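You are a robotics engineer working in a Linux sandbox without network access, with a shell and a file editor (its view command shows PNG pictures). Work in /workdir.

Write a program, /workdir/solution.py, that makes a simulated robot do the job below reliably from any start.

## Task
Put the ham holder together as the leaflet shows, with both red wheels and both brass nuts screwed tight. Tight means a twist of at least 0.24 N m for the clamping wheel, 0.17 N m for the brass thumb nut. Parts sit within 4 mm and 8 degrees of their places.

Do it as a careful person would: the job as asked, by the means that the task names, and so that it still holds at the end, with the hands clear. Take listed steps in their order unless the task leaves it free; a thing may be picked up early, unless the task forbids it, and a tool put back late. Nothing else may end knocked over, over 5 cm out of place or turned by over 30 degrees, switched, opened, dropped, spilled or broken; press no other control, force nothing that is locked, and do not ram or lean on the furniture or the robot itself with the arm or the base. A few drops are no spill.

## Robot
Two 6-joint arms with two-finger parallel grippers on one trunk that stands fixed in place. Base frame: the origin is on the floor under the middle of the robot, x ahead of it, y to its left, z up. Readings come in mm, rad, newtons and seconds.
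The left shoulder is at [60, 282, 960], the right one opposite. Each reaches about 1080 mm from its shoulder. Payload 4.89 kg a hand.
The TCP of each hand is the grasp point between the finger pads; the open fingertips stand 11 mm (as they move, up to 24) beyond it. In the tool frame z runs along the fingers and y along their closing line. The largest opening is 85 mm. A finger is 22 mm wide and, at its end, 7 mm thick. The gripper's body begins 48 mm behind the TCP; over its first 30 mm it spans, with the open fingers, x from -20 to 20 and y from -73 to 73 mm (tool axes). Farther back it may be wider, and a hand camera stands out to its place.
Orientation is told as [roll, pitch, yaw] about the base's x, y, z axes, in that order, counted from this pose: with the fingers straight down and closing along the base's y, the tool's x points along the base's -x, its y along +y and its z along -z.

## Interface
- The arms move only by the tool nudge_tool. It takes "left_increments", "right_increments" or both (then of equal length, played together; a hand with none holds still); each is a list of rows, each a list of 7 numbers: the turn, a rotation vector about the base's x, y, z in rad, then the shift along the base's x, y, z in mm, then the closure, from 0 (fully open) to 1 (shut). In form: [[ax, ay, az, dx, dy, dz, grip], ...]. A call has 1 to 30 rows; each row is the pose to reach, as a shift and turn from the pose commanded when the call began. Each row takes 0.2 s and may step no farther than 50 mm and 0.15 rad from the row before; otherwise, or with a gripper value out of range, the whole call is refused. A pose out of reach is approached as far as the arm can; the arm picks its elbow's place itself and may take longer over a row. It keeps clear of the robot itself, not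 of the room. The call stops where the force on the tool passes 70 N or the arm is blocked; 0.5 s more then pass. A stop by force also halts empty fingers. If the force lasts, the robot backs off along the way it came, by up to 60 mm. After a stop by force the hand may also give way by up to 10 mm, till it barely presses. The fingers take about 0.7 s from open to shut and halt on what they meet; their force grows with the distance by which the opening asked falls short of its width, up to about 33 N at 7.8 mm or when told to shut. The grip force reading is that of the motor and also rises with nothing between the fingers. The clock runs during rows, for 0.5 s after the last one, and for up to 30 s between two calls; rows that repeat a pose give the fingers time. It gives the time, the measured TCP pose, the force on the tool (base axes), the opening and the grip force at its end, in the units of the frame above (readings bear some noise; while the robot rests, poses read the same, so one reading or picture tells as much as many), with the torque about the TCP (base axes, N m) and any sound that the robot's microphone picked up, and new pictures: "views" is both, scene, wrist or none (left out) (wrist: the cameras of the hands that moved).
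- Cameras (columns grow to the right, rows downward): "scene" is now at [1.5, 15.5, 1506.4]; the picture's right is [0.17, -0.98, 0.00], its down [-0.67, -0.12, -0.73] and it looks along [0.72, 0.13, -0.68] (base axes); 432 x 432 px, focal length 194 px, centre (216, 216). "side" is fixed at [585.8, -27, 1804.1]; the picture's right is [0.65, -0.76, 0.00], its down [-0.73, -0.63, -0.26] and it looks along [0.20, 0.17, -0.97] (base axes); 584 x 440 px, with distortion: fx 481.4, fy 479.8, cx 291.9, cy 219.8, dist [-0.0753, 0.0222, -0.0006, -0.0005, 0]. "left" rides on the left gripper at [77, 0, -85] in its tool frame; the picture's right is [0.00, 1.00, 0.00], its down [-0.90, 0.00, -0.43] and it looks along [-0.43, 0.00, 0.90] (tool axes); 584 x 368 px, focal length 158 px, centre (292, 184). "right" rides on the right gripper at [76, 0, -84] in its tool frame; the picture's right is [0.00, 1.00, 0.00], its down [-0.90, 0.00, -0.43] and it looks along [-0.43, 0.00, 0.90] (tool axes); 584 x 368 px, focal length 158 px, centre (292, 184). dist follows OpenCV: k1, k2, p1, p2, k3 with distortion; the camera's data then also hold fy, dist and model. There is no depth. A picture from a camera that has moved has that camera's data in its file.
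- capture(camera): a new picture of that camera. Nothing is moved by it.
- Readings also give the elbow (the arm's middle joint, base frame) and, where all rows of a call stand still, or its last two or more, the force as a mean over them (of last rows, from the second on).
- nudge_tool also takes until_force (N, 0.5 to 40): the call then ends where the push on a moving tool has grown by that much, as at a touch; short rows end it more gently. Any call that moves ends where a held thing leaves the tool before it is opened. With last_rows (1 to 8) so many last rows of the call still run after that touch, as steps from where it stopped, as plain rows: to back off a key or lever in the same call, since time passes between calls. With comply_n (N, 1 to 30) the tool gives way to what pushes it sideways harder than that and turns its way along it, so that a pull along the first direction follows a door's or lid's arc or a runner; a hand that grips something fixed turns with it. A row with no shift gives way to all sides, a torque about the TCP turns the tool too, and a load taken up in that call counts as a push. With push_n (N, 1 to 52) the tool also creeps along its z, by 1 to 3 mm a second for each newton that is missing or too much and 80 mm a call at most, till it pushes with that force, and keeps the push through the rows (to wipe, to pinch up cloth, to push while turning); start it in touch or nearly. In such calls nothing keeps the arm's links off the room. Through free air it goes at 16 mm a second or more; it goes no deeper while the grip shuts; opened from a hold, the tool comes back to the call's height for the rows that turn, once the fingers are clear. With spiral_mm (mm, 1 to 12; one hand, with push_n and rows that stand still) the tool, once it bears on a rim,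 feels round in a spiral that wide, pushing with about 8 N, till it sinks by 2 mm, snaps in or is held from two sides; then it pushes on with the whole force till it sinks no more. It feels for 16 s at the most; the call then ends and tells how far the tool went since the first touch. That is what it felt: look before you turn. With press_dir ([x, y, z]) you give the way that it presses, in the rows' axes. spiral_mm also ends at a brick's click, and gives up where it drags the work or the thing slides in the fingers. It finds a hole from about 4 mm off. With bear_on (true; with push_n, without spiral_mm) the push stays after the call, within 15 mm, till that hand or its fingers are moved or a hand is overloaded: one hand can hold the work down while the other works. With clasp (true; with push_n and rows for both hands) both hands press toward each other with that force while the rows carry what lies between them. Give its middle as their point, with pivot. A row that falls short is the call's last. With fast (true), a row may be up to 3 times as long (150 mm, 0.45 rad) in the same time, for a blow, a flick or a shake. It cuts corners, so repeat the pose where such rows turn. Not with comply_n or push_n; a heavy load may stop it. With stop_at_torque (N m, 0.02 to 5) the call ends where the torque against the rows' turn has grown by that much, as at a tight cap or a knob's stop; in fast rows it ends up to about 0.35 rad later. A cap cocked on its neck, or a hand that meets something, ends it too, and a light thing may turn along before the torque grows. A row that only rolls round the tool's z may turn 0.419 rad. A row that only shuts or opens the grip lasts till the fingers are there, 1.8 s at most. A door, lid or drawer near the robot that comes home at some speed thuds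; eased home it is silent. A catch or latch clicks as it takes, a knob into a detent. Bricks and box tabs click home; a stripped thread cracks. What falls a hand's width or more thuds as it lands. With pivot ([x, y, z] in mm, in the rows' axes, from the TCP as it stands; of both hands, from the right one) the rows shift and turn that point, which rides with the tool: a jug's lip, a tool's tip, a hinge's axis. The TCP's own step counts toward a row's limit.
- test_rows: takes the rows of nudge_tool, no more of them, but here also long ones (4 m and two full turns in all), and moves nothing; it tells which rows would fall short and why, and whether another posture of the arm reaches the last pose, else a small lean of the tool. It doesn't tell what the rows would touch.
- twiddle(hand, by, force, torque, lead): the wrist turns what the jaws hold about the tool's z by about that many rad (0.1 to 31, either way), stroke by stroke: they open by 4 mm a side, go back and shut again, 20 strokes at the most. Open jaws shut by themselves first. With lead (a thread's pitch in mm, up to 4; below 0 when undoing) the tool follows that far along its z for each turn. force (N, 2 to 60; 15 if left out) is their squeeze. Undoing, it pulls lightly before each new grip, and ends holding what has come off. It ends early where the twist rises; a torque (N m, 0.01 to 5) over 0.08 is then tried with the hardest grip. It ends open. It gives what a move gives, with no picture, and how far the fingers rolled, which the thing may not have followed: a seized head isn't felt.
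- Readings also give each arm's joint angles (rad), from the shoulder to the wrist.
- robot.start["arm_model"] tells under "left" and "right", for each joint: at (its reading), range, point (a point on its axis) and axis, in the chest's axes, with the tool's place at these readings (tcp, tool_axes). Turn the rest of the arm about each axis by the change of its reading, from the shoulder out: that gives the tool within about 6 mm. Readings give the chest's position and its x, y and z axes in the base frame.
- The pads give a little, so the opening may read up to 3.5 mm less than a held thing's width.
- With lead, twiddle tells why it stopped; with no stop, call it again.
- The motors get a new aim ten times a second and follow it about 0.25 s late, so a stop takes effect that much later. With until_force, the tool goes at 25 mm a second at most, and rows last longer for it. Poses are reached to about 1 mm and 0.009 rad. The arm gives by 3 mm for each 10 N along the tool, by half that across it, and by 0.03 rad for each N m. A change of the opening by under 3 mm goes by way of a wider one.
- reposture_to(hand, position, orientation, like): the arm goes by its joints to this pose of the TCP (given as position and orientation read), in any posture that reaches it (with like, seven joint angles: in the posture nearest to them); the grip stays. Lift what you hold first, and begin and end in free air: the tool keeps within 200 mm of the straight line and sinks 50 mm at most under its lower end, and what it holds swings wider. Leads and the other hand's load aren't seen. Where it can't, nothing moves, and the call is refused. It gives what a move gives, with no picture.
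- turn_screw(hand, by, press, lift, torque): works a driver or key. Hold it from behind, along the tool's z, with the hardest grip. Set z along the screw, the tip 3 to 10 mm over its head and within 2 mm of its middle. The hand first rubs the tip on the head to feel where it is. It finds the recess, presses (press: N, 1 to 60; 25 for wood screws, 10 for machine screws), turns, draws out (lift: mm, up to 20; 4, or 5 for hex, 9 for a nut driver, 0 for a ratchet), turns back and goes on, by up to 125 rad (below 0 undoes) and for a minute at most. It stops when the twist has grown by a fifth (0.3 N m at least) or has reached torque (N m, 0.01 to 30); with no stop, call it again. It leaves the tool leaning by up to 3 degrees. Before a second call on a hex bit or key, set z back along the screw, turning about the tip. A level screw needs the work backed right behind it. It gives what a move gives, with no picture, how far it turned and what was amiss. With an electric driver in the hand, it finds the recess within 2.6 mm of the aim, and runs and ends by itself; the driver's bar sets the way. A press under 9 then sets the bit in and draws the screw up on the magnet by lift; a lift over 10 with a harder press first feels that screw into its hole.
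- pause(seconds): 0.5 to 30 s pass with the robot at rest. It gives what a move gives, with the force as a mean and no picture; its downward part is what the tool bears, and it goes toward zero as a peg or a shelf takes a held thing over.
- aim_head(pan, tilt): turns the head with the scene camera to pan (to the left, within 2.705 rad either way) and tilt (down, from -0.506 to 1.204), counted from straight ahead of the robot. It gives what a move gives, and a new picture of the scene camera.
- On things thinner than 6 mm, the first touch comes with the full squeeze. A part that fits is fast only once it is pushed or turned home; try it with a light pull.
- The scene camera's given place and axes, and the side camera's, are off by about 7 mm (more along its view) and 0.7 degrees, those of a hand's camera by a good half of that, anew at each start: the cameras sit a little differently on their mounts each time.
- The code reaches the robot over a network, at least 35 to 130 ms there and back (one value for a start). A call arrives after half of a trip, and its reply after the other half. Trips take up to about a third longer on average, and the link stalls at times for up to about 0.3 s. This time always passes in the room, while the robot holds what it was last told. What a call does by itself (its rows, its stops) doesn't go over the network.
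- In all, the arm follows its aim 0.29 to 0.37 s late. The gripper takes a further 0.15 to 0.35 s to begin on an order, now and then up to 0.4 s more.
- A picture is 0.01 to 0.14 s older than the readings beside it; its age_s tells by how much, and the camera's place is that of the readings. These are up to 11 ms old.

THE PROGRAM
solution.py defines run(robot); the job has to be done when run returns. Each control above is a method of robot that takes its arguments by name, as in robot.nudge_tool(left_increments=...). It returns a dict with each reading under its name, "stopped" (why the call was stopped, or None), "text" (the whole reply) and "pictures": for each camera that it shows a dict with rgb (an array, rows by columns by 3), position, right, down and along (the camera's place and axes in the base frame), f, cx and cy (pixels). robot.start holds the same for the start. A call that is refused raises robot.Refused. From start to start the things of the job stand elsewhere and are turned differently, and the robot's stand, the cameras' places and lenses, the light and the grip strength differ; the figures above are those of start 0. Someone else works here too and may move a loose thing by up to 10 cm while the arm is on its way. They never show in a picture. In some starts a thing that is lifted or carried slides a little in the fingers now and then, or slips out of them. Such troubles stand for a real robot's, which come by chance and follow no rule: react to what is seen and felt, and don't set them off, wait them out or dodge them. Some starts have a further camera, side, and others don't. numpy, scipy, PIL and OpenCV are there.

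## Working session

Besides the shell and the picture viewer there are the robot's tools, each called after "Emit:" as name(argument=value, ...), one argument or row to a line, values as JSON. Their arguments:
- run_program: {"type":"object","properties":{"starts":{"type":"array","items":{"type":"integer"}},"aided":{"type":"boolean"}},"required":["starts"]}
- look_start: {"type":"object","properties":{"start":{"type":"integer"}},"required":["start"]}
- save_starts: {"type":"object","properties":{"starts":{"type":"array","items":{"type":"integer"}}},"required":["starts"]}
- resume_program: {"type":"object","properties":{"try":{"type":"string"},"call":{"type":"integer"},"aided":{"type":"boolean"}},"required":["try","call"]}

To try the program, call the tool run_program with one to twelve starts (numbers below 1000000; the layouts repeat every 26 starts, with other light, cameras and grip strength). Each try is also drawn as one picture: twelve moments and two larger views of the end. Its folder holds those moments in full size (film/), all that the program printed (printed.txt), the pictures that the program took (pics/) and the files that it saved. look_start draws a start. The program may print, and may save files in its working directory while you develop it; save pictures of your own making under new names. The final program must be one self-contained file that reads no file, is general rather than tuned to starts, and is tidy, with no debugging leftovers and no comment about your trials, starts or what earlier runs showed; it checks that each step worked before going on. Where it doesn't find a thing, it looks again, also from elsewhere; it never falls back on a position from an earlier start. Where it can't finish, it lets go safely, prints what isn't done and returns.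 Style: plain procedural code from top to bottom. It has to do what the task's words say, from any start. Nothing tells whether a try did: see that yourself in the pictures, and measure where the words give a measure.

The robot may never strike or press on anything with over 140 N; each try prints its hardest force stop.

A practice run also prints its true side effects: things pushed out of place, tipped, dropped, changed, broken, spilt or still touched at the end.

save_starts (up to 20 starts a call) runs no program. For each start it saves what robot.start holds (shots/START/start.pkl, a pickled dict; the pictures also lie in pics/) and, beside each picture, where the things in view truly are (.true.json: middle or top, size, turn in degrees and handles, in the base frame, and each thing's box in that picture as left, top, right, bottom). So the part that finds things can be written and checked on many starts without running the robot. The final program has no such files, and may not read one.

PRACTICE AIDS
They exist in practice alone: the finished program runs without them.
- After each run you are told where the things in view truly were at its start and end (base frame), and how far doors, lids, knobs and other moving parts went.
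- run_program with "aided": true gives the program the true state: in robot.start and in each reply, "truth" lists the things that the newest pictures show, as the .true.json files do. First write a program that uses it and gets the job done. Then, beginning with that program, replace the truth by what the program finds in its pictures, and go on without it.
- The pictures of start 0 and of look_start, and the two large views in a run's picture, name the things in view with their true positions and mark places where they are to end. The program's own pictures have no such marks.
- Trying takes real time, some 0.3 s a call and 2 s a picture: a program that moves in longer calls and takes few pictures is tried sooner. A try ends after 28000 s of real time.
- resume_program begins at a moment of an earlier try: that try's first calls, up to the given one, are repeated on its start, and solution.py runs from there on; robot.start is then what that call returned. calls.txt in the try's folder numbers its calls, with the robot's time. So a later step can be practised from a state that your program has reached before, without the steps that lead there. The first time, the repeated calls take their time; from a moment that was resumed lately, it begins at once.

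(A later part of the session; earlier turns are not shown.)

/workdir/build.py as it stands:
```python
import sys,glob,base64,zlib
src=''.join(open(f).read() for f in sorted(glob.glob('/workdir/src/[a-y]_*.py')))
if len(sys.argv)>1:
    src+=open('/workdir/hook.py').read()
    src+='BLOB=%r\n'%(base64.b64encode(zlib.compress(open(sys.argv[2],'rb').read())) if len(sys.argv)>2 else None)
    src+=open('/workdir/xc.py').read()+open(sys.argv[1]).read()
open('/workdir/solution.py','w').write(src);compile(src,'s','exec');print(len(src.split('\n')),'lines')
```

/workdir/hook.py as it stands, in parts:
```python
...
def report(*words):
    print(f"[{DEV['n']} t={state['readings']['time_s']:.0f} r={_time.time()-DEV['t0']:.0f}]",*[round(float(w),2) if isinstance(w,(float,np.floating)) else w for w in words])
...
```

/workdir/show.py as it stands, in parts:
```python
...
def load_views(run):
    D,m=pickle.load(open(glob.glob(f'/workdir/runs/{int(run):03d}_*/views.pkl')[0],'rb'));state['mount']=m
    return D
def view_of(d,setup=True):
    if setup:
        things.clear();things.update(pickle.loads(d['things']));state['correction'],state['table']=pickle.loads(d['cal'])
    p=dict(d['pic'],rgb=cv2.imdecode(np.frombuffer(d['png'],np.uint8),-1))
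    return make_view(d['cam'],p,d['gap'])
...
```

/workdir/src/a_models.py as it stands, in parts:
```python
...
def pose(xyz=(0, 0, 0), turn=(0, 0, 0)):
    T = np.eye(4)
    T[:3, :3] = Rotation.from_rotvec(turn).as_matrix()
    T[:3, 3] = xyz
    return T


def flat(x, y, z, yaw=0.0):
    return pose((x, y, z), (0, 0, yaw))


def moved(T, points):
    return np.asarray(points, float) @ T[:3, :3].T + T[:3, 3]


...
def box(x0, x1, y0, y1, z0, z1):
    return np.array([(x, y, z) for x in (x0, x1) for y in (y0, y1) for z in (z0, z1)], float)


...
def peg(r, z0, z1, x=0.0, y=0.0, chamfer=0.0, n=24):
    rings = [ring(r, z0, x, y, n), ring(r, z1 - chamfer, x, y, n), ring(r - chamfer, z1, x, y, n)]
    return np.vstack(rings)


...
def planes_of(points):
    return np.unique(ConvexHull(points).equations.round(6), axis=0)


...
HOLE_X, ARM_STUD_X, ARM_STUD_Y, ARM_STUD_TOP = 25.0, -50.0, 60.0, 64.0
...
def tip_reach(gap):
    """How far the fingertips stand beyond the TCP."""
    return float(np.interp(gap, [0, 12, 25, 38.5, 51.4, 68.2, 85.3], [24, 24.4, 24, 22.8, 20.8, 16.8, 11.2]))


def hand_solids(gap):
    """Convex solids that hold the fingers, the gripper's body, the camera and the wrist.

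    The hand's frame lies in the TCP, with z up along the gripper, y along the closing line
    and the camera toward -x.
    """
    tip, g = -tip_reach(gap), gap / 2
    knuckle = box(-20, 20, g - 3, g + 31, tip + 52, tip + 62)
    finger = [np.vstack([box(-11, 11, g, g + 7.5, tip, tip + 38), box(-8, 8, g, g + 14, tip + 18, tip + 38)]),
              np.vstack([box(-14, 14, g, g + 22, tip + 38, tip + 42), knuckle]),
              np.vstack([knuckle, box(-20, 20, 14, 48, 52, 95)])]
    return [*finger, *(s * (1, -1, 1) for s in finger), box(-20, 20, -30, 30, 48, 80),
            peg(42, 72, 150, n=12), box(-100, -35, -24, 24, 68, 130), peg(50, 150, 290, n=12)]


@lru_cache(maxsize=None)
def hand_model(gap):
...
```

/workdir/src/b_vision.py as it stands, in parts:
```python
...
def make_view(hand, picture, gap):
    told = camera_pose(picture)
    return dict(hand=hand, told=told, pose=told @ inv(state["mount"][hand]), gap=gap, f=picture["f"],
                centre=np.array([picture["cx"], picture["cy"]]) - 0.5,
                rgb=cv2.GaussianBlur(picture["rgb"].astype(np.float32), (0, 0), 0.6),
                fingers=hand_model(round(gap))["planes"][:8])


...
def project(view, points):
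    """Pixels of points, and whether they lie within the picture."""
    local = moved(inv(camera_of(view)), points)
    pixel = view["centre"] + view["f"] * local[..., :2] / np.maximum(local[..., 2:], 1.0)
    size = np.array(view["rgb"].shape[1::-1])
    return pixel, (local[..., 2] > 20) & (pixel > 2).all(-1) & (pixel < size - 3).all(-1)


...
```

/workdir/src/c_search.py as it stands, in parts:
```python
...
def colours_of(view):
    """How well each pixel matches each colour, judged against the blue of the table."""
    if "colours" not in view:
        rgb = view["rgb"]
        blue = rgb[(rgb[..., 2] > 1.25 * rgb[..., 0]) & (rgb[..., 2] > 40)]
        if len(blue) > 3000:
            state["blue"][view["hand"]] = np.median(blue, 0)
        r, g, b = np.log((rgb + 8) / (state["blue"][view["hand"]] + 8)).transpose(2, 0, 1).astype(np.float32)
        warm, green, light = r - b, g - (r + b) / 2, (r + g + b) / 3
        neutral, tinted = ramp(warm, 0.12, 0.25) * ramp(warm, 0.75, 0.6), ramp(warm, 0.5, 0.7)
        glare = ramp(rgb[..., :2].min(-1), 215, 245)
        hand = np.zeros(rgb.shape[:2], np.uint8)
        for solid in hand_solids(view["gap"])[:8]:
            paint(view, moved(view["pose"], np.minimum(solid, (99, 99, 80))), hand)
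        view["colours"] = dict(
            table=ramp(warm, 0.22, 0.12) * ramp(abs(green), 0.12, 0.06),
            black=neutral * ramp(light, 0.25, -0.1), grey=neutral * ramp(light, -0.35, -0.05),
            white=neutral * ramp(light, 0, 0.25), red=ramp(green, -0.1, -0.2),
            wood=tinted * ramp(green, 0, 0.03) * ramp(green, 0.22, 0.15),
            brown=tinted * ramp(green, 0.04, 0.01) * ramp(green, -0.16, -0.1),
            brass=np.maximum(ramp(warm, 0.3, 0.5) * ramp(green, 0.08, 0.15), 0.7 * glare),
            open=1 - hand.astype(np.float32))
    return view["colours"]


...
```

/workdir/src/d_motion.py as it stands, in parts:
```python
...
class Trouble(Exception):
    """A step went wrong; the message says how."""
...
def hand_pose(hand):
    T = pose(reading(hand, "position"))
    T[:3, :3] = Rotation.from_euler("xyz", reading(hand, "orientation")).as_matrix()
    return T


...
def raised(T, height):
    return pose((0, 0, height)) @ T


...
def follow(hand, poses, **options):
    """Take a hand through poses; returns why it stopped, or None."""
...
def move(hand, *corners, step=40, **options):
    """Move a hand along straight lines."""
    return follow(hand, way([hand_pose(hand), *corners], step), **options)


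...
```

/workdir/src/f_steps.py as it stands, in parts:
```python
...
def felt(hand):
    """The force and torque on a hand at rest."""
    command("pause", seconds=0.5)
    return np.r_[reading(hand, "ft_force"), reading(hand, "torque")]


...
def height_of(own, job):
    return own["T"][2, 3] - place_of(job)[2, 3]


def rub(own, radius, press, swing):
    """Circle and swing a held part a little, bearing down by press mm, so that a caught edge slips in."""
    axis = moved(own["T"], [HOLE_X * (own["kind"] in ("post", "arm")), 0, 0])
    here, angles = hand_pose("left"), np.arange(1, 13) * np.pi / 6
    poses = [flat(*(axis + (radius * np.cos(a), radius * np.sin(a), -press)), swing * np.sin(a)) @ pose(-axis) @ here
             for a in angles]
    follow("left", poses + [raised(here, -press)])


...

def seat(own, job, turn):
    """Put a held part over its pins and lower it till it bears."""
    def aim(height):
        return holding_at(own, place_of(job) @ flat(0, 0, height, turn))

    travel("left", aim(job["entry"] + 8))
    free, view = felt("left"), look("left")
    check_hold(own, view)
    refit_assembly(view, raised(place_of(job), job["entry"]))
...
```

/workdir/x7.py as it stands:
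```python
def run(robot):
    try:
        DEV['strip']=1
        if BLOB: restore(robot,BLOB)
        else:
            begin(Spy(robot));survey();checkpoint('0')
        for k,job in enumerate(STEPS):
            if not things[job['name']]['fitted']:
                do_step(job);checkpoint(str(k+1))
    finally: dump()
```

Emit:
run_program(
  starts=[0],
  aided=true,
)

```text
start 0: the program ran to its end; ended at 20 s after 12 calls; force stops 0; side effects: none; picture: runs/025_start0/film.png
truly, at the start (base frame, mm): ham holder board middle [881.0, 204.0, 824.0], turned -94.0 degrees; fat dish middle [890.0, 521.0, 748.0], turned -98.0 degrees; ham cradle middle [718.0, 510.0, 763.0], turned -73.0 degrees; wooden post middle [943.0, -137.0, 795.0], turned -91.0 degrees; dowel middle [751.0, 284.0, 760.0], turned -101.0 degrees; cross arm middle [776.0, -176.0, 772.0], turned -56.0 degrees; hoof saddle middle [766.0, -50.0, 753.0], turned -87.0 degrees; clamp bar middle [709.0, 61.0, 750.0], turned 34.0 degrees; clamping wheel middle [685.0, 340.0, 750.0], turned -66.0 degrees; brass thumb nut middle [660.0, 232.0, 748.0], turned -105.0 degrees; clamping wheel middle [746.0, 342.0, 750.0], turned -97.0 degrees; brass thumb nut middle [703.0, 170.0, 748.0], turned -91.0 degrees; dowel holder middle [751.0, 284.0, 750.0], turned -101.0 degrees
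truly, at the end (base frame, mm): ham holder board middle [881.0, 204.0, 824.0], turned -94.0 degrees; fat dish middle [890.0, 521.0, 748.0], turned -98.0 degrees; ham cradle middle [718.0, 510.0, 763.0], turned -73.0 degrees; wooden post middle [943.0, -137.0, 795.0], turned -91.0 degrees; dowel middle [751.0, 284.0, 760.0], turned -101.0 degrees; cross arm middle [776.0, -176.0, 772.0], turned -56.0 degrees; hoof saddle middle [766.0, -50.0, 753.0], turned -87.0 degrees; clamp bar middle [709.0, 61.0, 750.0], turned 34.0 degrees; clamping wheel middle [685.0, 340.0, 750.0], turned -66.0 degrees; brass thumb nut middle [660.0, 232.0, 748.0], turned -105.0 degrees; clamping wheel middle [746.0, 342.0, 750.0], turned -97.0 degrees; brass thumb nut middle [703.0, 170.0, 748.0], turned -91.0 degrees; dowel holder middle [751.0, 284.0, 750.0], turned -101.0 degrees
[[  1.    0.    0.  599.7]
 [  0.    1.    0.  199.9]
 [  0.    0.    1.  999.6]
 [  0.    0.    0.    1. ]]
[[ -0.   -1.    0.  601.1]
 [  1.   -0.    0.  199.3]
 [  0.    0.    1.  999.5]
 [  0.    0.    0.    1. ]]
[[  0.7    0.72   0.   599.2 ]
 [ -0.72   0.7   -0.   199.9 ]
 [ -0.     0.     1.   999.7 ]
 [  0.     0.     0.     1.  ]]
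```

```bash
cd /workdir; python3 - <<'E'
s=open('src/a_models.py').read()
old=s[s.index("    tip, g = -tip_reach(gap), gap / 2"):s.index("@lru_cache")]
new='''    tip, g, crank = -tip_reach(gap), gap / 2, 0.8 * (1 - gap / 85) - 0.12
    y, z = 30.6 + 32 * np.cos(crank), 83.5 - 32 * np.sin(crank)
    knuckle = box(-20, 20, g - 3, g + 31, tip + 52, tip + 62)
    finger = [np.vstack([box(-11, 11, g, g + 7.5, tip, tip + 38), box(-8, 8, g, g + 14, tip + 18, tip + 38)]),
              np.vstack([box(-14, 14, g, g + 22, tip + 38, tip + 42), knuckle]),
              np.vstack([knuckle, box(-20, 20, 14, 48, 52, 95)])]
    link = np.vstack([box(-13, 13, g + 20, g + 31, tip + 48, tip + 62), box(-13, 13, 30, y + 9, z - 8, z + 9)])
    return [*finger, *(s * (1, -1, 1) for s in finger), box(-20, 20, -30, 30, 48, 80), peg(42, 72, 150, n=12),
            link, link * (1, -1, 1), box(0, 56, -26, 26, 70, 130), box(-100, -35, -24, 24, 68, 130),
            peg(50, 150, 290, n=12)]


'''
s=s.replace(old,new);open('src/a_models.py','w').write(s)
E
cat > t10.py <<'E'
exec(open('show.py').read().split("if __name__")[0])
D=load_views(25);ims=[]
for d,yaw in zip(D,(0,1.57,-0.8)):
    v=view_of(d);k=4
    im=cv2.resize(v['rgb'].astype(np.uint8)[...,::-1],None,fx=k,fy=k,interpolation=cv2.INTER_CUBIC)
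    im=np.clip(im*1.6,0,255).astype(np.uint8)
    for s in hand_solids(30):
        p=project(v,moved(flat(600,200,999.6,yaw),s))[0]
        cv2.polylines(im,[cv2.convexHull(((p+.5)*k).astype(np.int32))],True,(0,255,0),1)
    c=(project(v,np.array([[600,200,1110.]]))[0][0]*k).astype(int)
    ims.append(im[max(0,c[1]-450):c[1]+450,c[0]-300:c[0]+300])
cv2.imwrite('v/a.png',np.hstack(ims))
E
python3 t10.py
```

```text
(no output)
```

View /workdir/v/a.png

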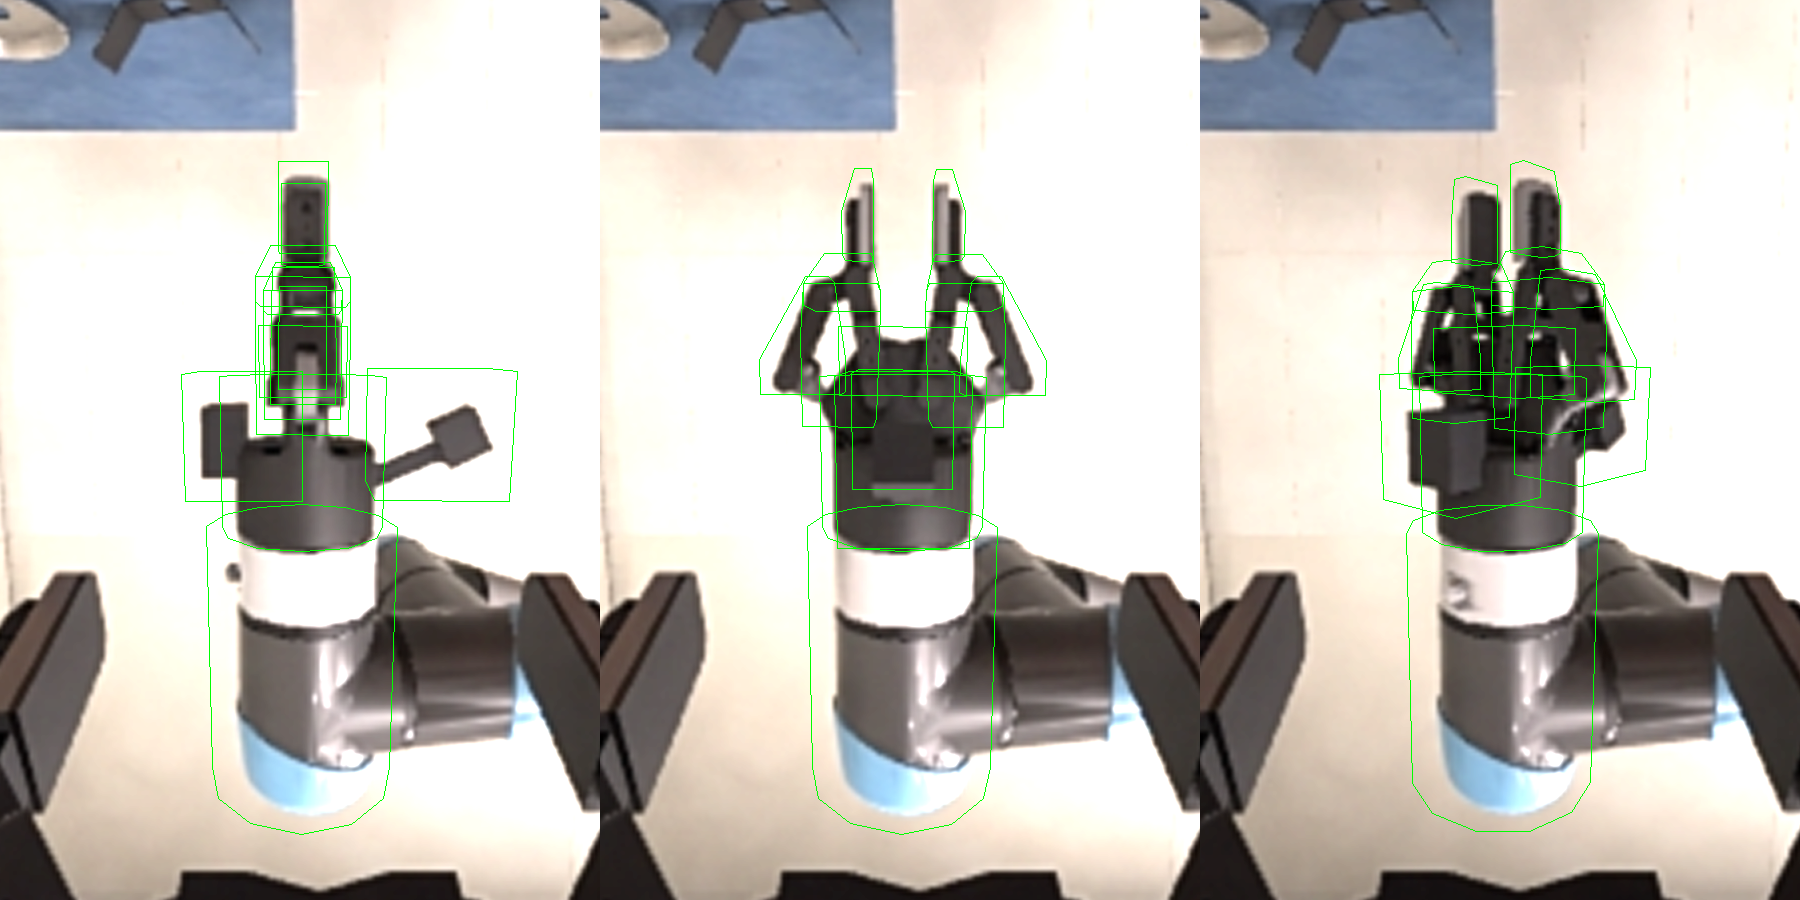

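```bash
cd /workdir; python3 - <<'E'
s=open('src/a_models.py').read()
old=s[s.index("def hand_solids"):]
new='''def finger_solids(gap):
    """Convex solids that hold the fingers, their links and the gripper's front: what its camera sees of it.

    The hand's frame lies in the TCP, with z up along the gripper, y along the closing line
    and the camera toward -x.
    """
    tip, g, crank = -tip_reach(gap), gap / 2, 0.8 * (1 - gap / 85) - 0.12
    y, z = 30.6 + 32 * np.cos(crank), 83.5 - 32 * np.sin(crank)
    knuckle = box(-20, 20, g - 3, g + 31, tip + 52, tip + 62)
    finger = [np.vstack([box(-11, 11, g, g + 7.5, tip, tip + 38), box(-8, 8, g, g + 14, tip + 18, tip + 38)]),
              np.vstack([box(-14, 14, g, g + 22, tip + 38, tip + 42), knuckle]),
              np.vstack([knuckle, box(-20, 20, 14, 48, 52, 95)]),
              np.vstack([box(-13, 13, g + 20, g + 31, tip + 50, tip + 62), box(-13, 13, 30, y + 9, z - 8, z + 9)])]
    return [*finger, *(s * (1, -1, 1) for s in finger), box(-20, 20, -30, 30, 48, 95)]


@lru_cache(maxsize=None)
def hand_model(gap):
    """The fingers with the gripper's body, the box on its back, the camera and the wrist."""
    solids = [*finger_solids(gap), peg(41, 88, 150, n=12), box(0, 56, -22, 22, 72, 122),
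              box(-102, 0, -24, 24, 68, 128), peg(48, 150, 290, n=12)]
    return dict(planes=[planes_of(s) for s in solids], corners=np.vstack(solids))
'''
s=s.replace(old,new);open('src/a_models.py','w').write(s)
s=open('src/b_vision.py').read()
s=s.replace('fingers=hand_model(round(gap))["planes"][:8])','fingers=[planes_of(solid) for solid in finger_solids(gap)])');open('src/b_vision.py','w').write(s)
s=open('src/c_search.py').read()
s=s.replace('hand_solids(view["gap"])[:8]','finger_solids(view["gap"])');open('src/c_search.py','w').write(s)
E
grep -n hand_solids src/*.py *.py | grep -v "^solution"; cat dev.py; cat t9.py
```

```text
dev.py:31:        for s in hand_solids(fingers)[:8]:
t10.py:7:    for s in hand_solids(30):
"""offline helpers"""
import glob,pickle,time,json,sys
import numpy as np
np.set_printoptions(suppress=True,precision=2,linewidth=170)
exec(''.join(open(f).read() for f in sorted(glob.glob('/workdir/src/[a-y]_*.py'))))
KIND={'ham holder board':'board','fat dish':'dish','ham cradle':'cradle','wooden post':'post','dowel':'dowel','cross arm':'arm','hoof saddle':'saddle','clamp bar':'bar','clamping wheel':'wheel','brass thumb nut':'nut','dowel holder':'holder'}
def true_things(tr):
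    out={}
    for t in tr:
        if t['name'] not in KIND: continue
        k=KIND[t['name']];n=k
        if k in('wheel','nut'): n=k+('2' if k+'1' in out else '1')
        T=flat(*t['centre'][:2],t['foot_top_z'][0],np.radians(t['yaw']))
        if k=='arm':T=T@flat(10.5,0,0)
        out[n]=thing(k,T)
    return out
def init_from_start(st):
    state['mount']={};state['correction']={h:np.eye(4) for h in HANDS};state['table']=740.
    for h in HANDS:
        T=pose(st[h+'_position']);T[:3,:3]=Rotation.from_euler('xyz',st[h+'_orientation']).as_matrix()
        state['mount'][h]=inv(T)@camera_pose(st['pictures'][h])
def overlay(view,k=3,ts=None,fingers=False):
    im=cv2.resize(view['rgb'].clip(0,255).astype(np.uint8),None,fx=k,fy=k,interpolation=cv2.INTER_CUBIC)
    al=[t for t in things.values() if t['T'] is not None]
    for t in (ts or al):
        e,o=visible_edges(view,t,al)
        if len(e):
            for p,oo in zip(project(view,moved(t['T'],e[:,:3]))[0],o):
                cv2.circle(im,tuple(np.round((p+.5)*k-.5).astype(int)),1,(0,255,0) if oo else (0,255,255),-1)
    if fingers:
        for s in hand_solids(fingers)[:8]:
            e=hull_edges(s,1.5);p,ok=project(view,moved(view['pose'],e[:,:3]))
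            for q in p[ok]: cv2.circle(im,tuple(np.round((q+.5)*k-.5).astype(int)),1,(255,0,255),-1)
    return np.ascontiguousarray(im[...,::-1])

def start_truth(s):
    seen={}
    for f in glob.glob(f'/workdir/shots/{s}/pics/*.true.json'):
        for t in json.load(open(f))['things']: seen[(t['name'],tuple(t['centre']))]=t
    return list(seen.values())
import os
os.environ['OMP_NUM_THREADS']='1';os.environ['OPENBLAS_NUM_THREADS']='1'
exec(open('dev.py').read())
F=pickle.load(open('free.pkl','rb'))
def setup(s):
    things.clear();TT=true_things(start_truth(s));state['table']=740.
    for n,t in TT.items(): things[n[:-1]+' '+n[-1] if n[-1] in '12' else n]=t
    things['board']['fitted']=True
    xs=np.arange(520,1400,4.)
    free=F[s][np.clip(((xs[-1]-MAP[...,0])/4).round().astype(int),0,219),np.clip(((950-MAP[...,1])/4).round().astype(int),0,387)]
    state['over_table']=(MAP[...,0]>610)&(MAP[...,1]>-450)&(MAP[...,1]<850)
    cov=cv2.dilate(np.uint8(np.any([footprint(t) for t in things.values()],0)),np.ones((9,9)))>0
    heap=largest_patch(cv2.morphologyEx(np.uint8(state['over_table']&~free&~cov&(MAP[...,0]>990)),cv2.MORPH_OPEN,np.ones((25,25))))
    height=np.minimum(4*distance_transform_edt(heap)*CELL,300);state['clear']=state['over_table']&~heap
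    state['leaflet']=(MAP+(740+height)[...,None]*(0,0,1))[::3,::3][heap[::3,::3]]
def draw():
    im=np.dstack([state['over_table']*160,state['clear']*90,np.any([footprint(t) for t in things.values()],0)*255]).astype(np.uint8)
    return np.ascontiguousarray(im[::-1,::-1])
if __name__=='__main__':
  for s in [int(a) for a in sys.argv[1:]]:
    setup(s);out=[];t0=time.time();im0=draw()
    for job in STEPS:
        own=things[job['name']]
        if job['name']=='wheel 1':
            path=0;y0=yaw_of(things['board']['T'])
            for k in range(10):
                leg=plan_slide()
                if leg is None: break
                leg=leg*min(1,90/length(leg));sl=slide_of(things['board']);path+=length(leg)
                for i in range(8): sl=trailed(sl,leg/8)
                D=flat(sl[0],sl[1],740,sl[2])@flat(-BOSS_X,0,0)@inv(things['board']['T'])
                for t in assembly(): t['T']=D@t['T']
            out.append(f"slide n={k} {path:.0f}mm {np.degrees(yaw_of(things['board']['T'])-y0):.0f}deg spare {spare_over_board(slide_of(things['board'])):.0f};");im1=draw()
        for k in range(4):
            p=plan_fitting(own,own['T'],job)
            if p: break
            try: h,g,T=plan_shift(own,job)
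            except Trouble as t: out.append(f"!!!{job['name']} {t}");break
            H=own['T']@g['take']
            out.append(f"{job['name']}:{h[0]} t{np.degrees(tilt_of(H)):.0f}"+(f" tw{np.degrees(g['twist']):.0f}" if g['twist'] else '')+f"->({T[0,3]:.0f},{T[1,3]:.0f})");own['T']=T
        if not p: out.append('!!!FAIL')
        own['T']=place_of(job);own['fitted']=True
    print(s,round(time.time()-t0),*out,flush=True)
    cv2.imwrite(f'v/map{s}.png',cv2.addWeighted(im0,.3,im1,.7,0))
```

```bash
cd /workdir; sed -i 's/hand_solids(fingers)\[:8\]/finger_solids(fingers)/' dev.py; python3 - <<'E'
s=open('src/f_steps.py').read()
old=s[s.index("def rub("):s.index("def seat(")]
new='''def swung(own, offset, swing):
    """The pose of the hand that has its part shifted by offset and swung about its main pin."""
    axis = moved(own["T"], [HOLE_X * (own["kind"] in ("post", "arm")), 0, 0])
    return flat(*(axis + offset), swing) @ pose(-axis) @ hand_pose("left")


def work_loose(own, attempt):
    """Free a caught edge: by turns, ease the part up and a little aside, or circle it under a light press."""
    radius, swing = 0.8 + 0.05 * attempt, 0.01 + 0.003 * attempt
    if attempt % 2:
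        a = 1.2 * attempt
        aside = swung(own, (radius * np.cos(a), radius * np.sin(a), 3), swing * np.cos(np.pi * attempt // 2))
        move("left", raised(hand_pose("left"), 3), aside, step=5)
    else:
        follow("left", [swung(own, (radius * np.cos(a), radius * np.sin(a), -1.5), swing * np.sin(2 * a))
                        for a in np.arange(1, 13) * np.pi / 6] + [swung(own, (0, 0, -1.5), 0)])


def slide_down(own, job, free):
    """Lower a part along its pins till it bears, giving way to their push."""
    caught = low = 0
    while caught < 12:
        above, push = height_of(own, job) - job["rests"], felt("left") - free
        report("  push", above, push)
        give = pose((*np.clip(0.12 * push[:2], -1, 1), 0)) @ hand_pose("left")
        if above > 7:
            if not move("left", raised(give, -min(above - 4.5, 50)), step=3, until_force=7 + caught / 2):
                continue
        else:
            move("left", raised(give, -above - 4), step=1.2, until_force=5 + caught / 2)
            low += 1
            if height_of(own, job) - job["rests"] < 1.2 or low == 3:
                return
        caught += 1
        work_loose(own, caught)
    raise Trouble("it sticks on its pin")


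'''
s=s.replace(old,new);open('src/f_steps.py','w').write(s)
E
python3 build.py x7.py runs/014_start0/cp_3.pkl
```

```text
1551 lines
```

Emit:
resume_program(
  try="014_start0",
  call=231,
)

```text
start 0: the program crashed; ended at 1029 s after 418 calls; force stops 0; side effects: none; picture: runs/026_start0/film.png
truly, at the start (base frame, mm): ham holder board middle [881.0, 204.0, 824.0], turned -94.0 degrees; fat dish middle [890.0, 521.0, 748.0], turned -98.0 degrees; ham cradle middle [718.0, 510.0, 763.0], turned -73.0 degrees; wooden post middle [943.0, -137.0, 795.0], turned -91.0 degrees; dowel middle [751.0, 284.0, 760.0], turned -101.0 degrees; cross arm middle [776.0, -176.0, 772.0], turned -56.0 degrees; hoof saddle middle [766.0, -50.0, 753.0], turned -87.0 degrees; clamp bar middle [709.0, 61.0, 750.0], turned 34.0 degrees; clamping wheel middle [685.0, 340.0, 750.0], turned -66.0 degrees; brass thumb nut middle [660.0, 232.0, 748.0], turned -105.0 degrees; clamping wheel middle [746.0, 342.0, 750.0], turned -97.0 degrees; brass thumb nut middle [703.0, 170.0, 748.0], turned -91.0 degrees; dowel holder middle [751.0, 284.0, 750.0], turned -101.0 degrees
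truly, at the end (base frame, mm): ham holder board middle [840.0, 466.0, 834.0], turned -100.0 degrees; fat dish middle [852.0, 581.0, 783.0], turned -105.0 degrees; ham cradle middle [855.0, 581.0, 800.0], turned -100.0 degrees; wooden post middle [815.0, 329.0, 829.0], turned -100.0 degrees; dowel middle [829.0, 352.0, 883.0], turned -101.0 degrees; cross arm middle [832.0, 336.0, 915.0], turned -100.0 degrees; hoof saddle middle [839.0, 375.0, 915.0], turned -100.0 degrees; clamp bar middle [843.0, 375.0, 939.0], turned 80.0 degrees; clamping wheel middle [853.0, 581.0, 792.0], turned -81.0 degrees; brass thumb nut middle [660.0, 232.0, 748.0], turned -105.0 degrees; clamping wheel middle [825.0, 301.0, 912.0], turned 138.0 degrees; brass thumb nut middle [785.0, 385.0, 951.0], turned -135.0 degrees; dowel holder middle [725.0, 285.0, 750.0], turned -96.0 degrees
2 t=983 r=1052]   twist 0.21 2.65
[613 t=984 r=1056]   twist 0.23 2.63
[616 t=988 r=1062]   stroke 40.44 [ 0.32  0.21 -0.05] [-0.1 -1.1  0. ] [ 0.01 -0.01 -0.17] 23.6
[617 t=989 r=1066]   twist 0.23 2.72
[619 t=992 r=1072]   twist 0.19 2.69
[621 t=994 r=1079]   twist 0.21 2.66
[623 t=996 r=1086]   twist 0.24 2.63
[625 t=998 r=1092]   twist 0.2 2.6
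[628 t=1002 r=1098]   stroke 40.72 [-0.48  0.81 -0.45] [-0.6 -0.1 -0.8] [ 0.   -0.03 -0.13] 23.7
[629 t=1004 r=1101]   twist 0.23 2.69
[630 t=1006 r=1108]   twist 0.21 2.66
[632 t=1008 r=1114]   twist 0.2 2.63
[634 t=1010 r=1121]   twist 0.23 2.6
[636 t=1012 r=1126]   twist 0.19 2.57
[639 t=1017 r=1133]   stroke 41.02 [ 0.32  0.31 -0.55] [-0.3  0.6 -1. ] [ 0.04 -0.01  0.05] 24.2
[641 t=1019 r=1140]   twist 0.14 2.67
[642 t=1021 r=1147]   twist 0.21 2.63
[644 t=1024 r=1152]   twist 0.2 2.61
[646 t=1026 r=1157]   twist 0.26 2.58
[648 t=1028 r=1162]   twist 0.21 2.55
[648 t=1028 r=1162] nut 1: it does not come tight
     >> nudge_tool {} | stopped in row 5 (left hand): the held thing left the tool; the commanded pose is now the measured one
Traceback (most recent call last):
  File "solution.py", line 1480, in do_step
    return fit_part(job)
  File "solution.py", line 1449, in fit_part
    view = screw_down(own, job) if job["pitch"] else let_go(own)
           ~~~~~~~~~~^^^^^^^^^^
  File "solution.py", line 1309, in screw_down
    raise Trouble("it does not come tight")
<run_path>.Trouble: it does not come tight

During handling of the above exception, another exception occurred:

Traceback (most recent call last):
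  File "solution.py", line 1549, in run
    do_step(job);checkpoint(str(k+1))
    ~~~~~~~^^^^^
  File "solution.py", line 1483, in do_step
    recover(own)
    ~~~~~~~^^^^^
  File "solution.py", line 1468, in recover
    find_again(own)
    ~~~~~~~~~~^^^^^
  File "solution.py", line 1422, in find_again
    views = views_over(own["T"][:3, 3])
  File "solution.py", line 1414, in views_over
    travel(hand, H)
    ~~~~~~^^^^^^^^^
  File "solution.py", line 852, in travel
    raise Trouble(f"the {hand} hand did not get through: {stopped}")
<run_path>.Trouble: the left hand did not get through: stopped in row 5 (left hand): the held thing left the tool; the commanded pose is now the measured one
```

```bash
cd /workdir; sed -n '10,400p' runs/026_start0/printed.txt | grep -v "seen\|flipped\|  gap" | cut -c1-150 | awk '/twist/{n++; if(n>14)next} {print}' | head -150
```

```text
[256 t=406 r=53]   in fingers 0.98 [-0.03 -0.27 -0.  ] -0.01
[259 t=412 r=62]   hold 0.85 [ 0.16 -0.05] free 0.82 1.7 [ 0.39 -0.04 -0.42] -0.63 40.0
[259 t=412 r=62]   assembly 0.97 [-0.07  0.03 -0.  ] -0.0
[262 t=415 r=66]   hover [  0.05  -0.54 147.2 ] [-0.06  0.23  0.1 ]
[264 t=417 r=70]   hold 0.87 [ 0.08 -0.07] free 0.88 0.96 [ 0.1  -0.07 -0.15] -0.4 40.0
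[264 t=417 r=70]   entered [  0.32   0.94 141.  ] 0.11
[265 t=418 r=71]   push 141.0 [ 0.5  -0.2  -0.4  -0.05 -0.01  0.01]
[268 t=422 r=80]   push 132.8 [ 0.3  -1.1   0.3   0.    0.   -0.02]
[271 t=428 r=93]   push 129.61 [-1.1   0.5   4.7  -0.1   0.16 -0.03]
[274 t=432 r=100]   push 132.91 [0.4  0.2  0.5  0.02 0.03 0.  ]
[277 t=438 r=111]   push 127.19 [ 0.    0.6   0.3  -0.01 -0.01  0.02]
[279 t=443 r=118]   push 77.5 [-0.3  -1.3   0.2   0.01  0.05  0.  ]
[281 t=448 r=126]   push 27.9 [-0.9  -2.    1.2  -0.07  0.01 -0.04]
[283 t=451 r=132]   push 5.1 [ 1.   -4.7   1.   -0.04 -0.02 -0.02]
[284 t=454 r=136]   bears [-0.02  0.95 -0.21]
[287 t=457 r=140]   assembly 0.86 [-0.21  0.07 -0.  ] 0.0
[287 t=457 r=140]   placed 0.83 [ 0.07 -0.06 -0.  ] -0.4
CHECKPOINT 4 287
[287 t=457 r=140] dowel
[293 t=467 r=147]   in fingers 0.76 [-0.11  0.06 -0.  ] -0.0
[296 t=471 r=151]   hold 0.66 [0.56 0.08] free 0.85 2.41 [ 1.17  0.01 -1.41] -1.61 12.0
[296 t=471 r=151]   assembly 0.88 [ 0.06  0.17 -0.  ] 0.06
[299 t=474 r=154]   hover [-0.47 -0.52 17.95] [-0.13  0.11  0.31]
[301 t=476 r=157]   hold 0.73 [0.32 0.1 ] free 0.74 1.35 [1.25 0.1  0.13] 2.8 12.0
[301 t=476 r=157]   entered [ 0.15  0.28 13.35] 0.34
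[302 t=477 r=159]   push 13.35 [ 2.4   0.    2.4   0.   -0.01  0.02]
[304 t=479 r=163]   push 3.85 [ 2.    0.4  -0.2  -0.02 -0.02 -0.01]
[305 t=482 r=166]   bears [ 0.75  0.18 -1.45]
[308 t=485 r=169]   assembly 0.88 [-0.36 -0.28 -0.  ] 0.03
[308 t=485 r=169]   placed 0.74 [-1.77 -1.18 -0.  ] -0.0
CHECKPOINT 5 308
[308 t=485 r=169] arm
[308 t=485 r=170]  shift right [ 781.96 -184.67] [ 700. -204.] [0. 0.]
[317 t=500 r=182]   in fingers 0.96 [0.35 0.55 0.  ] 0.13
[319 t=503 r=187]   hold 0.85 [-0.77  0.42] free 0.85 0.8 [-0.64  0.52 -0.25] -0.43 39.8
[331 t=526 r=202]   in fingers 0.91 [ 0.44  0.04 -0.  ] -0.09
[334 t=533 r=210]   hold 0.84 [-0.28 -0.45] free 0.83 0.84 [-0.21 -0.38 -0.55] -0.24 40.0
[334 t=533 r=210]   assembly 0.92 [ 0.38  0.23 -0.  ] 0.02
[336 t=535 r=212]   hover [ 0.33  0.06 37.37] [ 0.12 -0.17  0.28]
[338 t=537 r=214]   hold 0.82 [0.1  0.44] free 0.78 1.07 [ 0.19  0.51 -0.65] -0.36 40.0
[338 t=537 r=214]   entered [-0.01  0.15 31.97] 0.48
[339 t=538 r=216]   push 31.97 [ 0.1   0.4   0.2  -0.04  0.    0.  ]
[341 t=542 r=222]   push 3.77 [ 0.9   1.1  -0.8  -0.01  0.01  0.01]
[342 t=544 r=226]   bears [-0.22  0.05 -0.23]
[345 t=547 r=230]   assembly 0.85 [ 0.18 -0.07 -0.  ] -0.0
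[345 t=547 r=230]   placed 0.81 [-0.07  0.13 -0.  ] 0.54
CHECKPOINT 6 345
[345 t=547 r=230] wheel 2
[352 t=558 r=242]   in fingers 0.94 [0.36 0.1  0.  ] -0.0
[355 t=564 r=253]   hold 0.9 [0.17 0.48] free 0.9 0.62 [-0.05  0.48 -0.17] -1.29 34.3
[355 t=564 r=253]   assembly 0.89 [-0.19  0.18 -0.  ] -0.03
[356 t=566 r=254]   hover [ 0.22  0.14 18.  ] [-0.03 -0.11 -0.29]
[358 t=568 r=258]   hold 0.9 [0.18 0.01] free 0.89 0.29 [-0.06 -0.02  0.02] -0.8 34.3
[358 t=568 r=258]   entered [-0.12  0.45 11.2 ] 0.18
[359 t=569 r=260]   push 3.2 [-0.7  -1.7   0.2  -0.07  0.   -0.01]
[360 t=571 r=264]   bears [ 0.4  -0.19  6.9 ]
[363 t=579 r=278]   stroke 5.7 [ 0.25 -0.99 -0.27] [ 1.4 -2.1  0. ] [0.01 0.02 0.01] 34.0
[366 t=588 r=295]   stroke 11.41 [-0.45  0.71  0.1 ] [ 2.7 -0.1 -0.3] [-0.04 -0.21  0.04] 33.3
[369 t=598 r=313]   stroke 17.1 [-0.05 -0.49 -0.34] [-0.4  0.2  0.8] [ 0.02 -0.01  0.01] 33.1
[372 t=607 r=330]   stroke 22.8 [ 0.85 -0.49 -0.17] [-0.4  1.9  1. ] [-0.03 -0.03  0.04] 33.8
[375 t=617 r=348]   stroke 28.5 [-0.25  0.31  0.6 ] [-0.3  0.2 -0.8] [0.01 0.01 0.01] 33.9
[378 t=626 r=364]   stroke 34.19 [ 0.15  0.61 -0.64] [-3.1 -2.7 -0.2] [-0.02  0.15  0.03] 33.9
[381 t=635 r=376]   stroke 37.92 [-0.05 -0.79  0.03] [-0.6 -0.2  0.5] [-0.15  0.04 -0.17] 34.0
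[382 t=637 r=380]   twist 0.05 -0.89
[384 t=639 r=384]   twist 0.19 -0.94
[385 t=641 r=388]   twist 0.1 -0.98
[386 t=642 r=391]   twist 0.26 -1.0
[387 t=643 r=394]   twist 0.24 -1.03
[388 t=644 r=396]   twist 0.31 -1.06
[391 t=650 r=402]   stroke 38.13 [0.75 0.01 2.23] [ 0.5 -1.6  0. ] [ 0.31 -0.04 -0.19] 33.7
[392 t=651 r=404]   twist 0.09 2.79
[393 t=652 r=406]   twist 0.27 2.76
[394 t=654 r=409]   twist 0.14 2.73
[395 t=655 r=411]   twist 0.12 2.69
[396 t=656 r=413]   twist 0.1 2.67
[398 t=658 r=418]   twist 0.19 2.63
[399 t=659 r=421]   twist 0.18 2.6
[400 t=660 r=425]   twist 0.2 2.57
[405 t=667 r=436]   stroke 38.45 [-0.15  0.81  0.03] [-1.3 -0.1  0.1] [ 0.05 -0.01 -0.09] 33.3
[410 t=673 r=447]   strip? [-0.6  -2.9   0.    0.13 -0.18  0.33] 2.68
[412 t=676 r=453]   strip? [-1.2  -1.2  -3.1   0.26 -0.22  0.14] 2.57
[414 t=680 r=459]   strip? [ 0.   -4.1  -2.1   0.24 -0.04  0.02] 2.47
[416 t=683 r=464]   strip? [-0.2  -2.4  -4.1  -0.21  0.08  0.22] 2.38
[419 t=688 r=469]   assembly 0.88 [-0.22 -0.2  -0.  ] -0.04
[419 t=688 r=469]   placed 0.97 [-0.16 -0.39  0.  ] -0.0
CHECKPOINT 7 419
[419 t=688 r=469] saddle
[427 t=699 r=477]   in fingers 0.99 [ 0.51  0.31 -0.  ] 0.09
[430 t=706 r=486]   hold 0.99 [-0.55 -0.59] free 0.95 1.19 [-0.69 -0.58 -0.45] -0.56 28.1
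[430 t=706 r=486]   assembly 0.93 [-0.14  0.13 -0.  ] 0.02
[431 t=708 r=488]   hover [ 0.1   0.02 47.  ] [ 0.17 -0.11  0.08]
[432 t=710 r=491]   blocked [ 1.05  0.05 43.5 ]
     >> nudge_tool {'push_n': 8, 'spiral_mm': 4, 'press_dir': [0, 0, -1]} | stopped in row 2 (left hand): it sank and bears again, or is held from two
[434 t=714 r=504]   hold 0.97 [0.02 0.56] free 0.95 1.04 [-0.18  0.56 -0.31] -0.54 28.1
[434 t=714 r=504]   entered [1.08 0.21 0.01] 0.61
[435 t=716 r=508]   push 0.01 [-0.2   0.   -0.2  -0.08 -0.04  0.05]
[436 t=717 r=512]   bears [1.03 0.21 0.01]
[439 t=720 r=517]   assembly 0.91 [ 0.06 -0.36 -0.  ] 0.04
[439 t=720 r=518]   placed 0.96 [ 0.81  0.29 -0.  ] 0.02
CHECKPOINT 8 439
[439 t=720 r=518] bar
[447 t=731 r=527]   in fingers 0.82 [ 0.42  0.21 -0.  ] -0.06
[450 t=737 r=534]   hold 0.88 [-0.3  -0.21] free 0.92 1.31 [-0.67 -0.13 -0.52] -0.61 27.6
[450 t=737 r=534]   assembly 0.94 [-0.04  0.38 -0.  ] -0.01
[451 t=739 r=535]   hover [ 0.35  0.18 20.3 ] [-0.   -0.   -0.28]
[453 t=741 r=538]   hold 0.88 [ 0.66 -0.34] free 0.88 1.28 [ 0.55 -0.25 -0.79] -0.36 27.6
[453 t=741 r=538]   entered [ 1.07 -0.1  13.7 ] 0.8
[454 t=742 r=539]   push 13.7 [ 0.3   1.   -1.    0.03 -0.02  0.01]
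[456 t=745 r=543]   push 4.6 [ 0.5   0.   -0.2   0.02  0.04 -0.04]
[457 t=747 r=547]   bears [0.93 0.46 0.1 ]
[460 t=750 r=551]   assembly 0.91 [0.02 0.43 0.  ] -0.12
[460 t=750 r=551]   placed 0.92 [ 1.6  0.4 -0. ] -0.17
CHECKPOINT 9 460
[460 t=750 r=551] nut 1
[467 t=761 r=560]   in fingers 0.93 [ 0.4   0.36 -0.  ] -0.0
[470 t=766 r=565]   hold 0.85 [-0.27 -0.15] free 0.86 0.71 [-0.02 -0.17 -0.51] -0.38 24.6
[470 t=766 r=565]   assembly 0.9 [ 0.26 -0.03 -0.  ] 0.03
[472 t=768 r=567]   hover [ 0.39  0.08 15.5 ] [0.22 0.35 0.36]
[473 t=770 r=570]   blocked [ 0.59 -0.62 11.7 ]
     >> nudge_tool {'push_n': 8, 'spiral_mm': 4, 'press_dir': [0, 0, -1]} | stopped in row 2 (left hand): it sank and bears again, or is held from two
[475 t=778 r=588]   hold 0.89 [ 0.16 -0.18] free 0.93 0.8 [-0.16 -0.18 -0.32] -1.79 24.6
[475 t=778 r=588]   entered [ 0.22 -0.35  5.31] 0.24
[476 t=779 r=590]   push -2.69 [ 5.1   1.8   1.8   0.   -0.01  0.06]
[477 t=780 r=593]   bears [ 0.22 -0.35  5.31]
[480 t=788 r=607]   stroke 5.7 [1.52 1.01 1.66] [-2.7 -2.9  0.2] [0.01 0.1  0.  ] 23.3
[483 t=798 r=623]   stroke 11.39 [ 0.02 -0.19 -0.34] [-3.6 -1.7  1.8] [-0.02  0.01  0.01] 24.0
[486 t=808 r=645]   stroke 17.08 [0.02 0.31 0.25] [ 0.5 -2.4 -0.4] [0.04 0.01 0.03] 23.8
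[489 t=817 r=665]   stroke 22.78 [-0.48 -0.99 -0.25] [-0.6  0.  -0.1] [0.01 0.   0.03] 24.5
[492 t=826 r=687]   stroke 28.47 [0.32 0.51 0.54] [ 0.2 -1.2 -0.5] [0.07 0.13 0.01] 24.2
[495 t=835 r=709]   stroke 34.17 [ 0.22  0.31 -0.47] [-0.6 -0.6 -0.3] [-0.02 -0.03  0.03] 24.0
[498 t=844 r=728]   stroke 38.07 [0.12 0.81 0.35] [-1.4  0.1  0. ] [ 0.04 -0.03 -0.2 ] 23.3
[506 t=856 r=753]   stroke 38.23 [0.32 0.31 0.15] [-0.3  0.   0.1] [-0.01 -0.01 -0.14] 24.5
[514 t=865 r=773]   stroke 38.38 [ 0.22  0.51 -0.35] [-0.3  0.7  0.2] [-0.02  0.02 -0.15] 24.3
[522 t=875 r=795]   stroke 38.53 [ 0.32  0.51 -0.55] [ 0.1  0.5 -0.1] [ 0.    0.01 -0.09] 24.6
[531 t=886 r=820]   stroke 38.69 [-0.28  0.61 -0.35] [ 0.5 -0.6  0.1] [ 0.   0.  -0.1] 24.2
[539 t=896 r=840]   stroke 38.83 [ 0.22 -0.49 -0.55] [-0.7  0.1  1. ] [ 0.    0.   -0.05] 24.5
[559 t=922 r=905]   stroke 39.47 [-0.18  1.21 -0.35] [ 1.1 -0.6  0.2] [-0.03  0.02 -0.08] 23.9
[571 t=936 r=937]   stroke 39.64 [ 0.02  0.61 -1.25] [-0.1 -1.  -0.7] [-0.02  0.04 -0.11] 24.0
[582 t=949 r=969]   stroke 39.83 [ 0.22  0.71 -0.15] [ 0.2 -1.1 -0.6] [-0.04 -0.01  0.05] 23.9
[593 t=962 r=1001]   stroke 39.98 [0.82 0.71 0.25] [-0.4 -0.7  1. ] [ 0.02 -0.03 -0.19] 23.7
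[605 t=975 r=1032]   stroke 40.21 [ 0.72  0.41 -0.05] [ 0.6 -0.7 -0.8] [ 0.01 -0.04 -0.15] 23.7
[616 t=988 r=1062]   stroke 40.44 [ 0.32  0.21 -0.05] [-0.1 -1.1  0. ] [ 0.01 -0.01 -0.17] 23.6
[628 t=1002 r=1098]   stroke 40.72 [-0.48  0.81 -0.45] [-0.6 -0.1 -0.8] [ 0.   -0.03 -0.13] 23.7
[639 t=1017 r=1133]   stroke 41.02 [ 0.32  0.31 -0.55] [-0.3  0.6 -1. ] [ 0.04 -0.01  0.05] 24.2
[648 t=1028 r=1162] nut 1: it does not come tight
     >> nudge_tool {} | stopped in row 5 (left hand): the held thing left the tool; the commanded pose is now the measured one
Traceback (most recent call last):
  File "solution.py", line 1480, in do_step
    return fit_part(job)
  File "solution.py", line 1449, in fit_part
```

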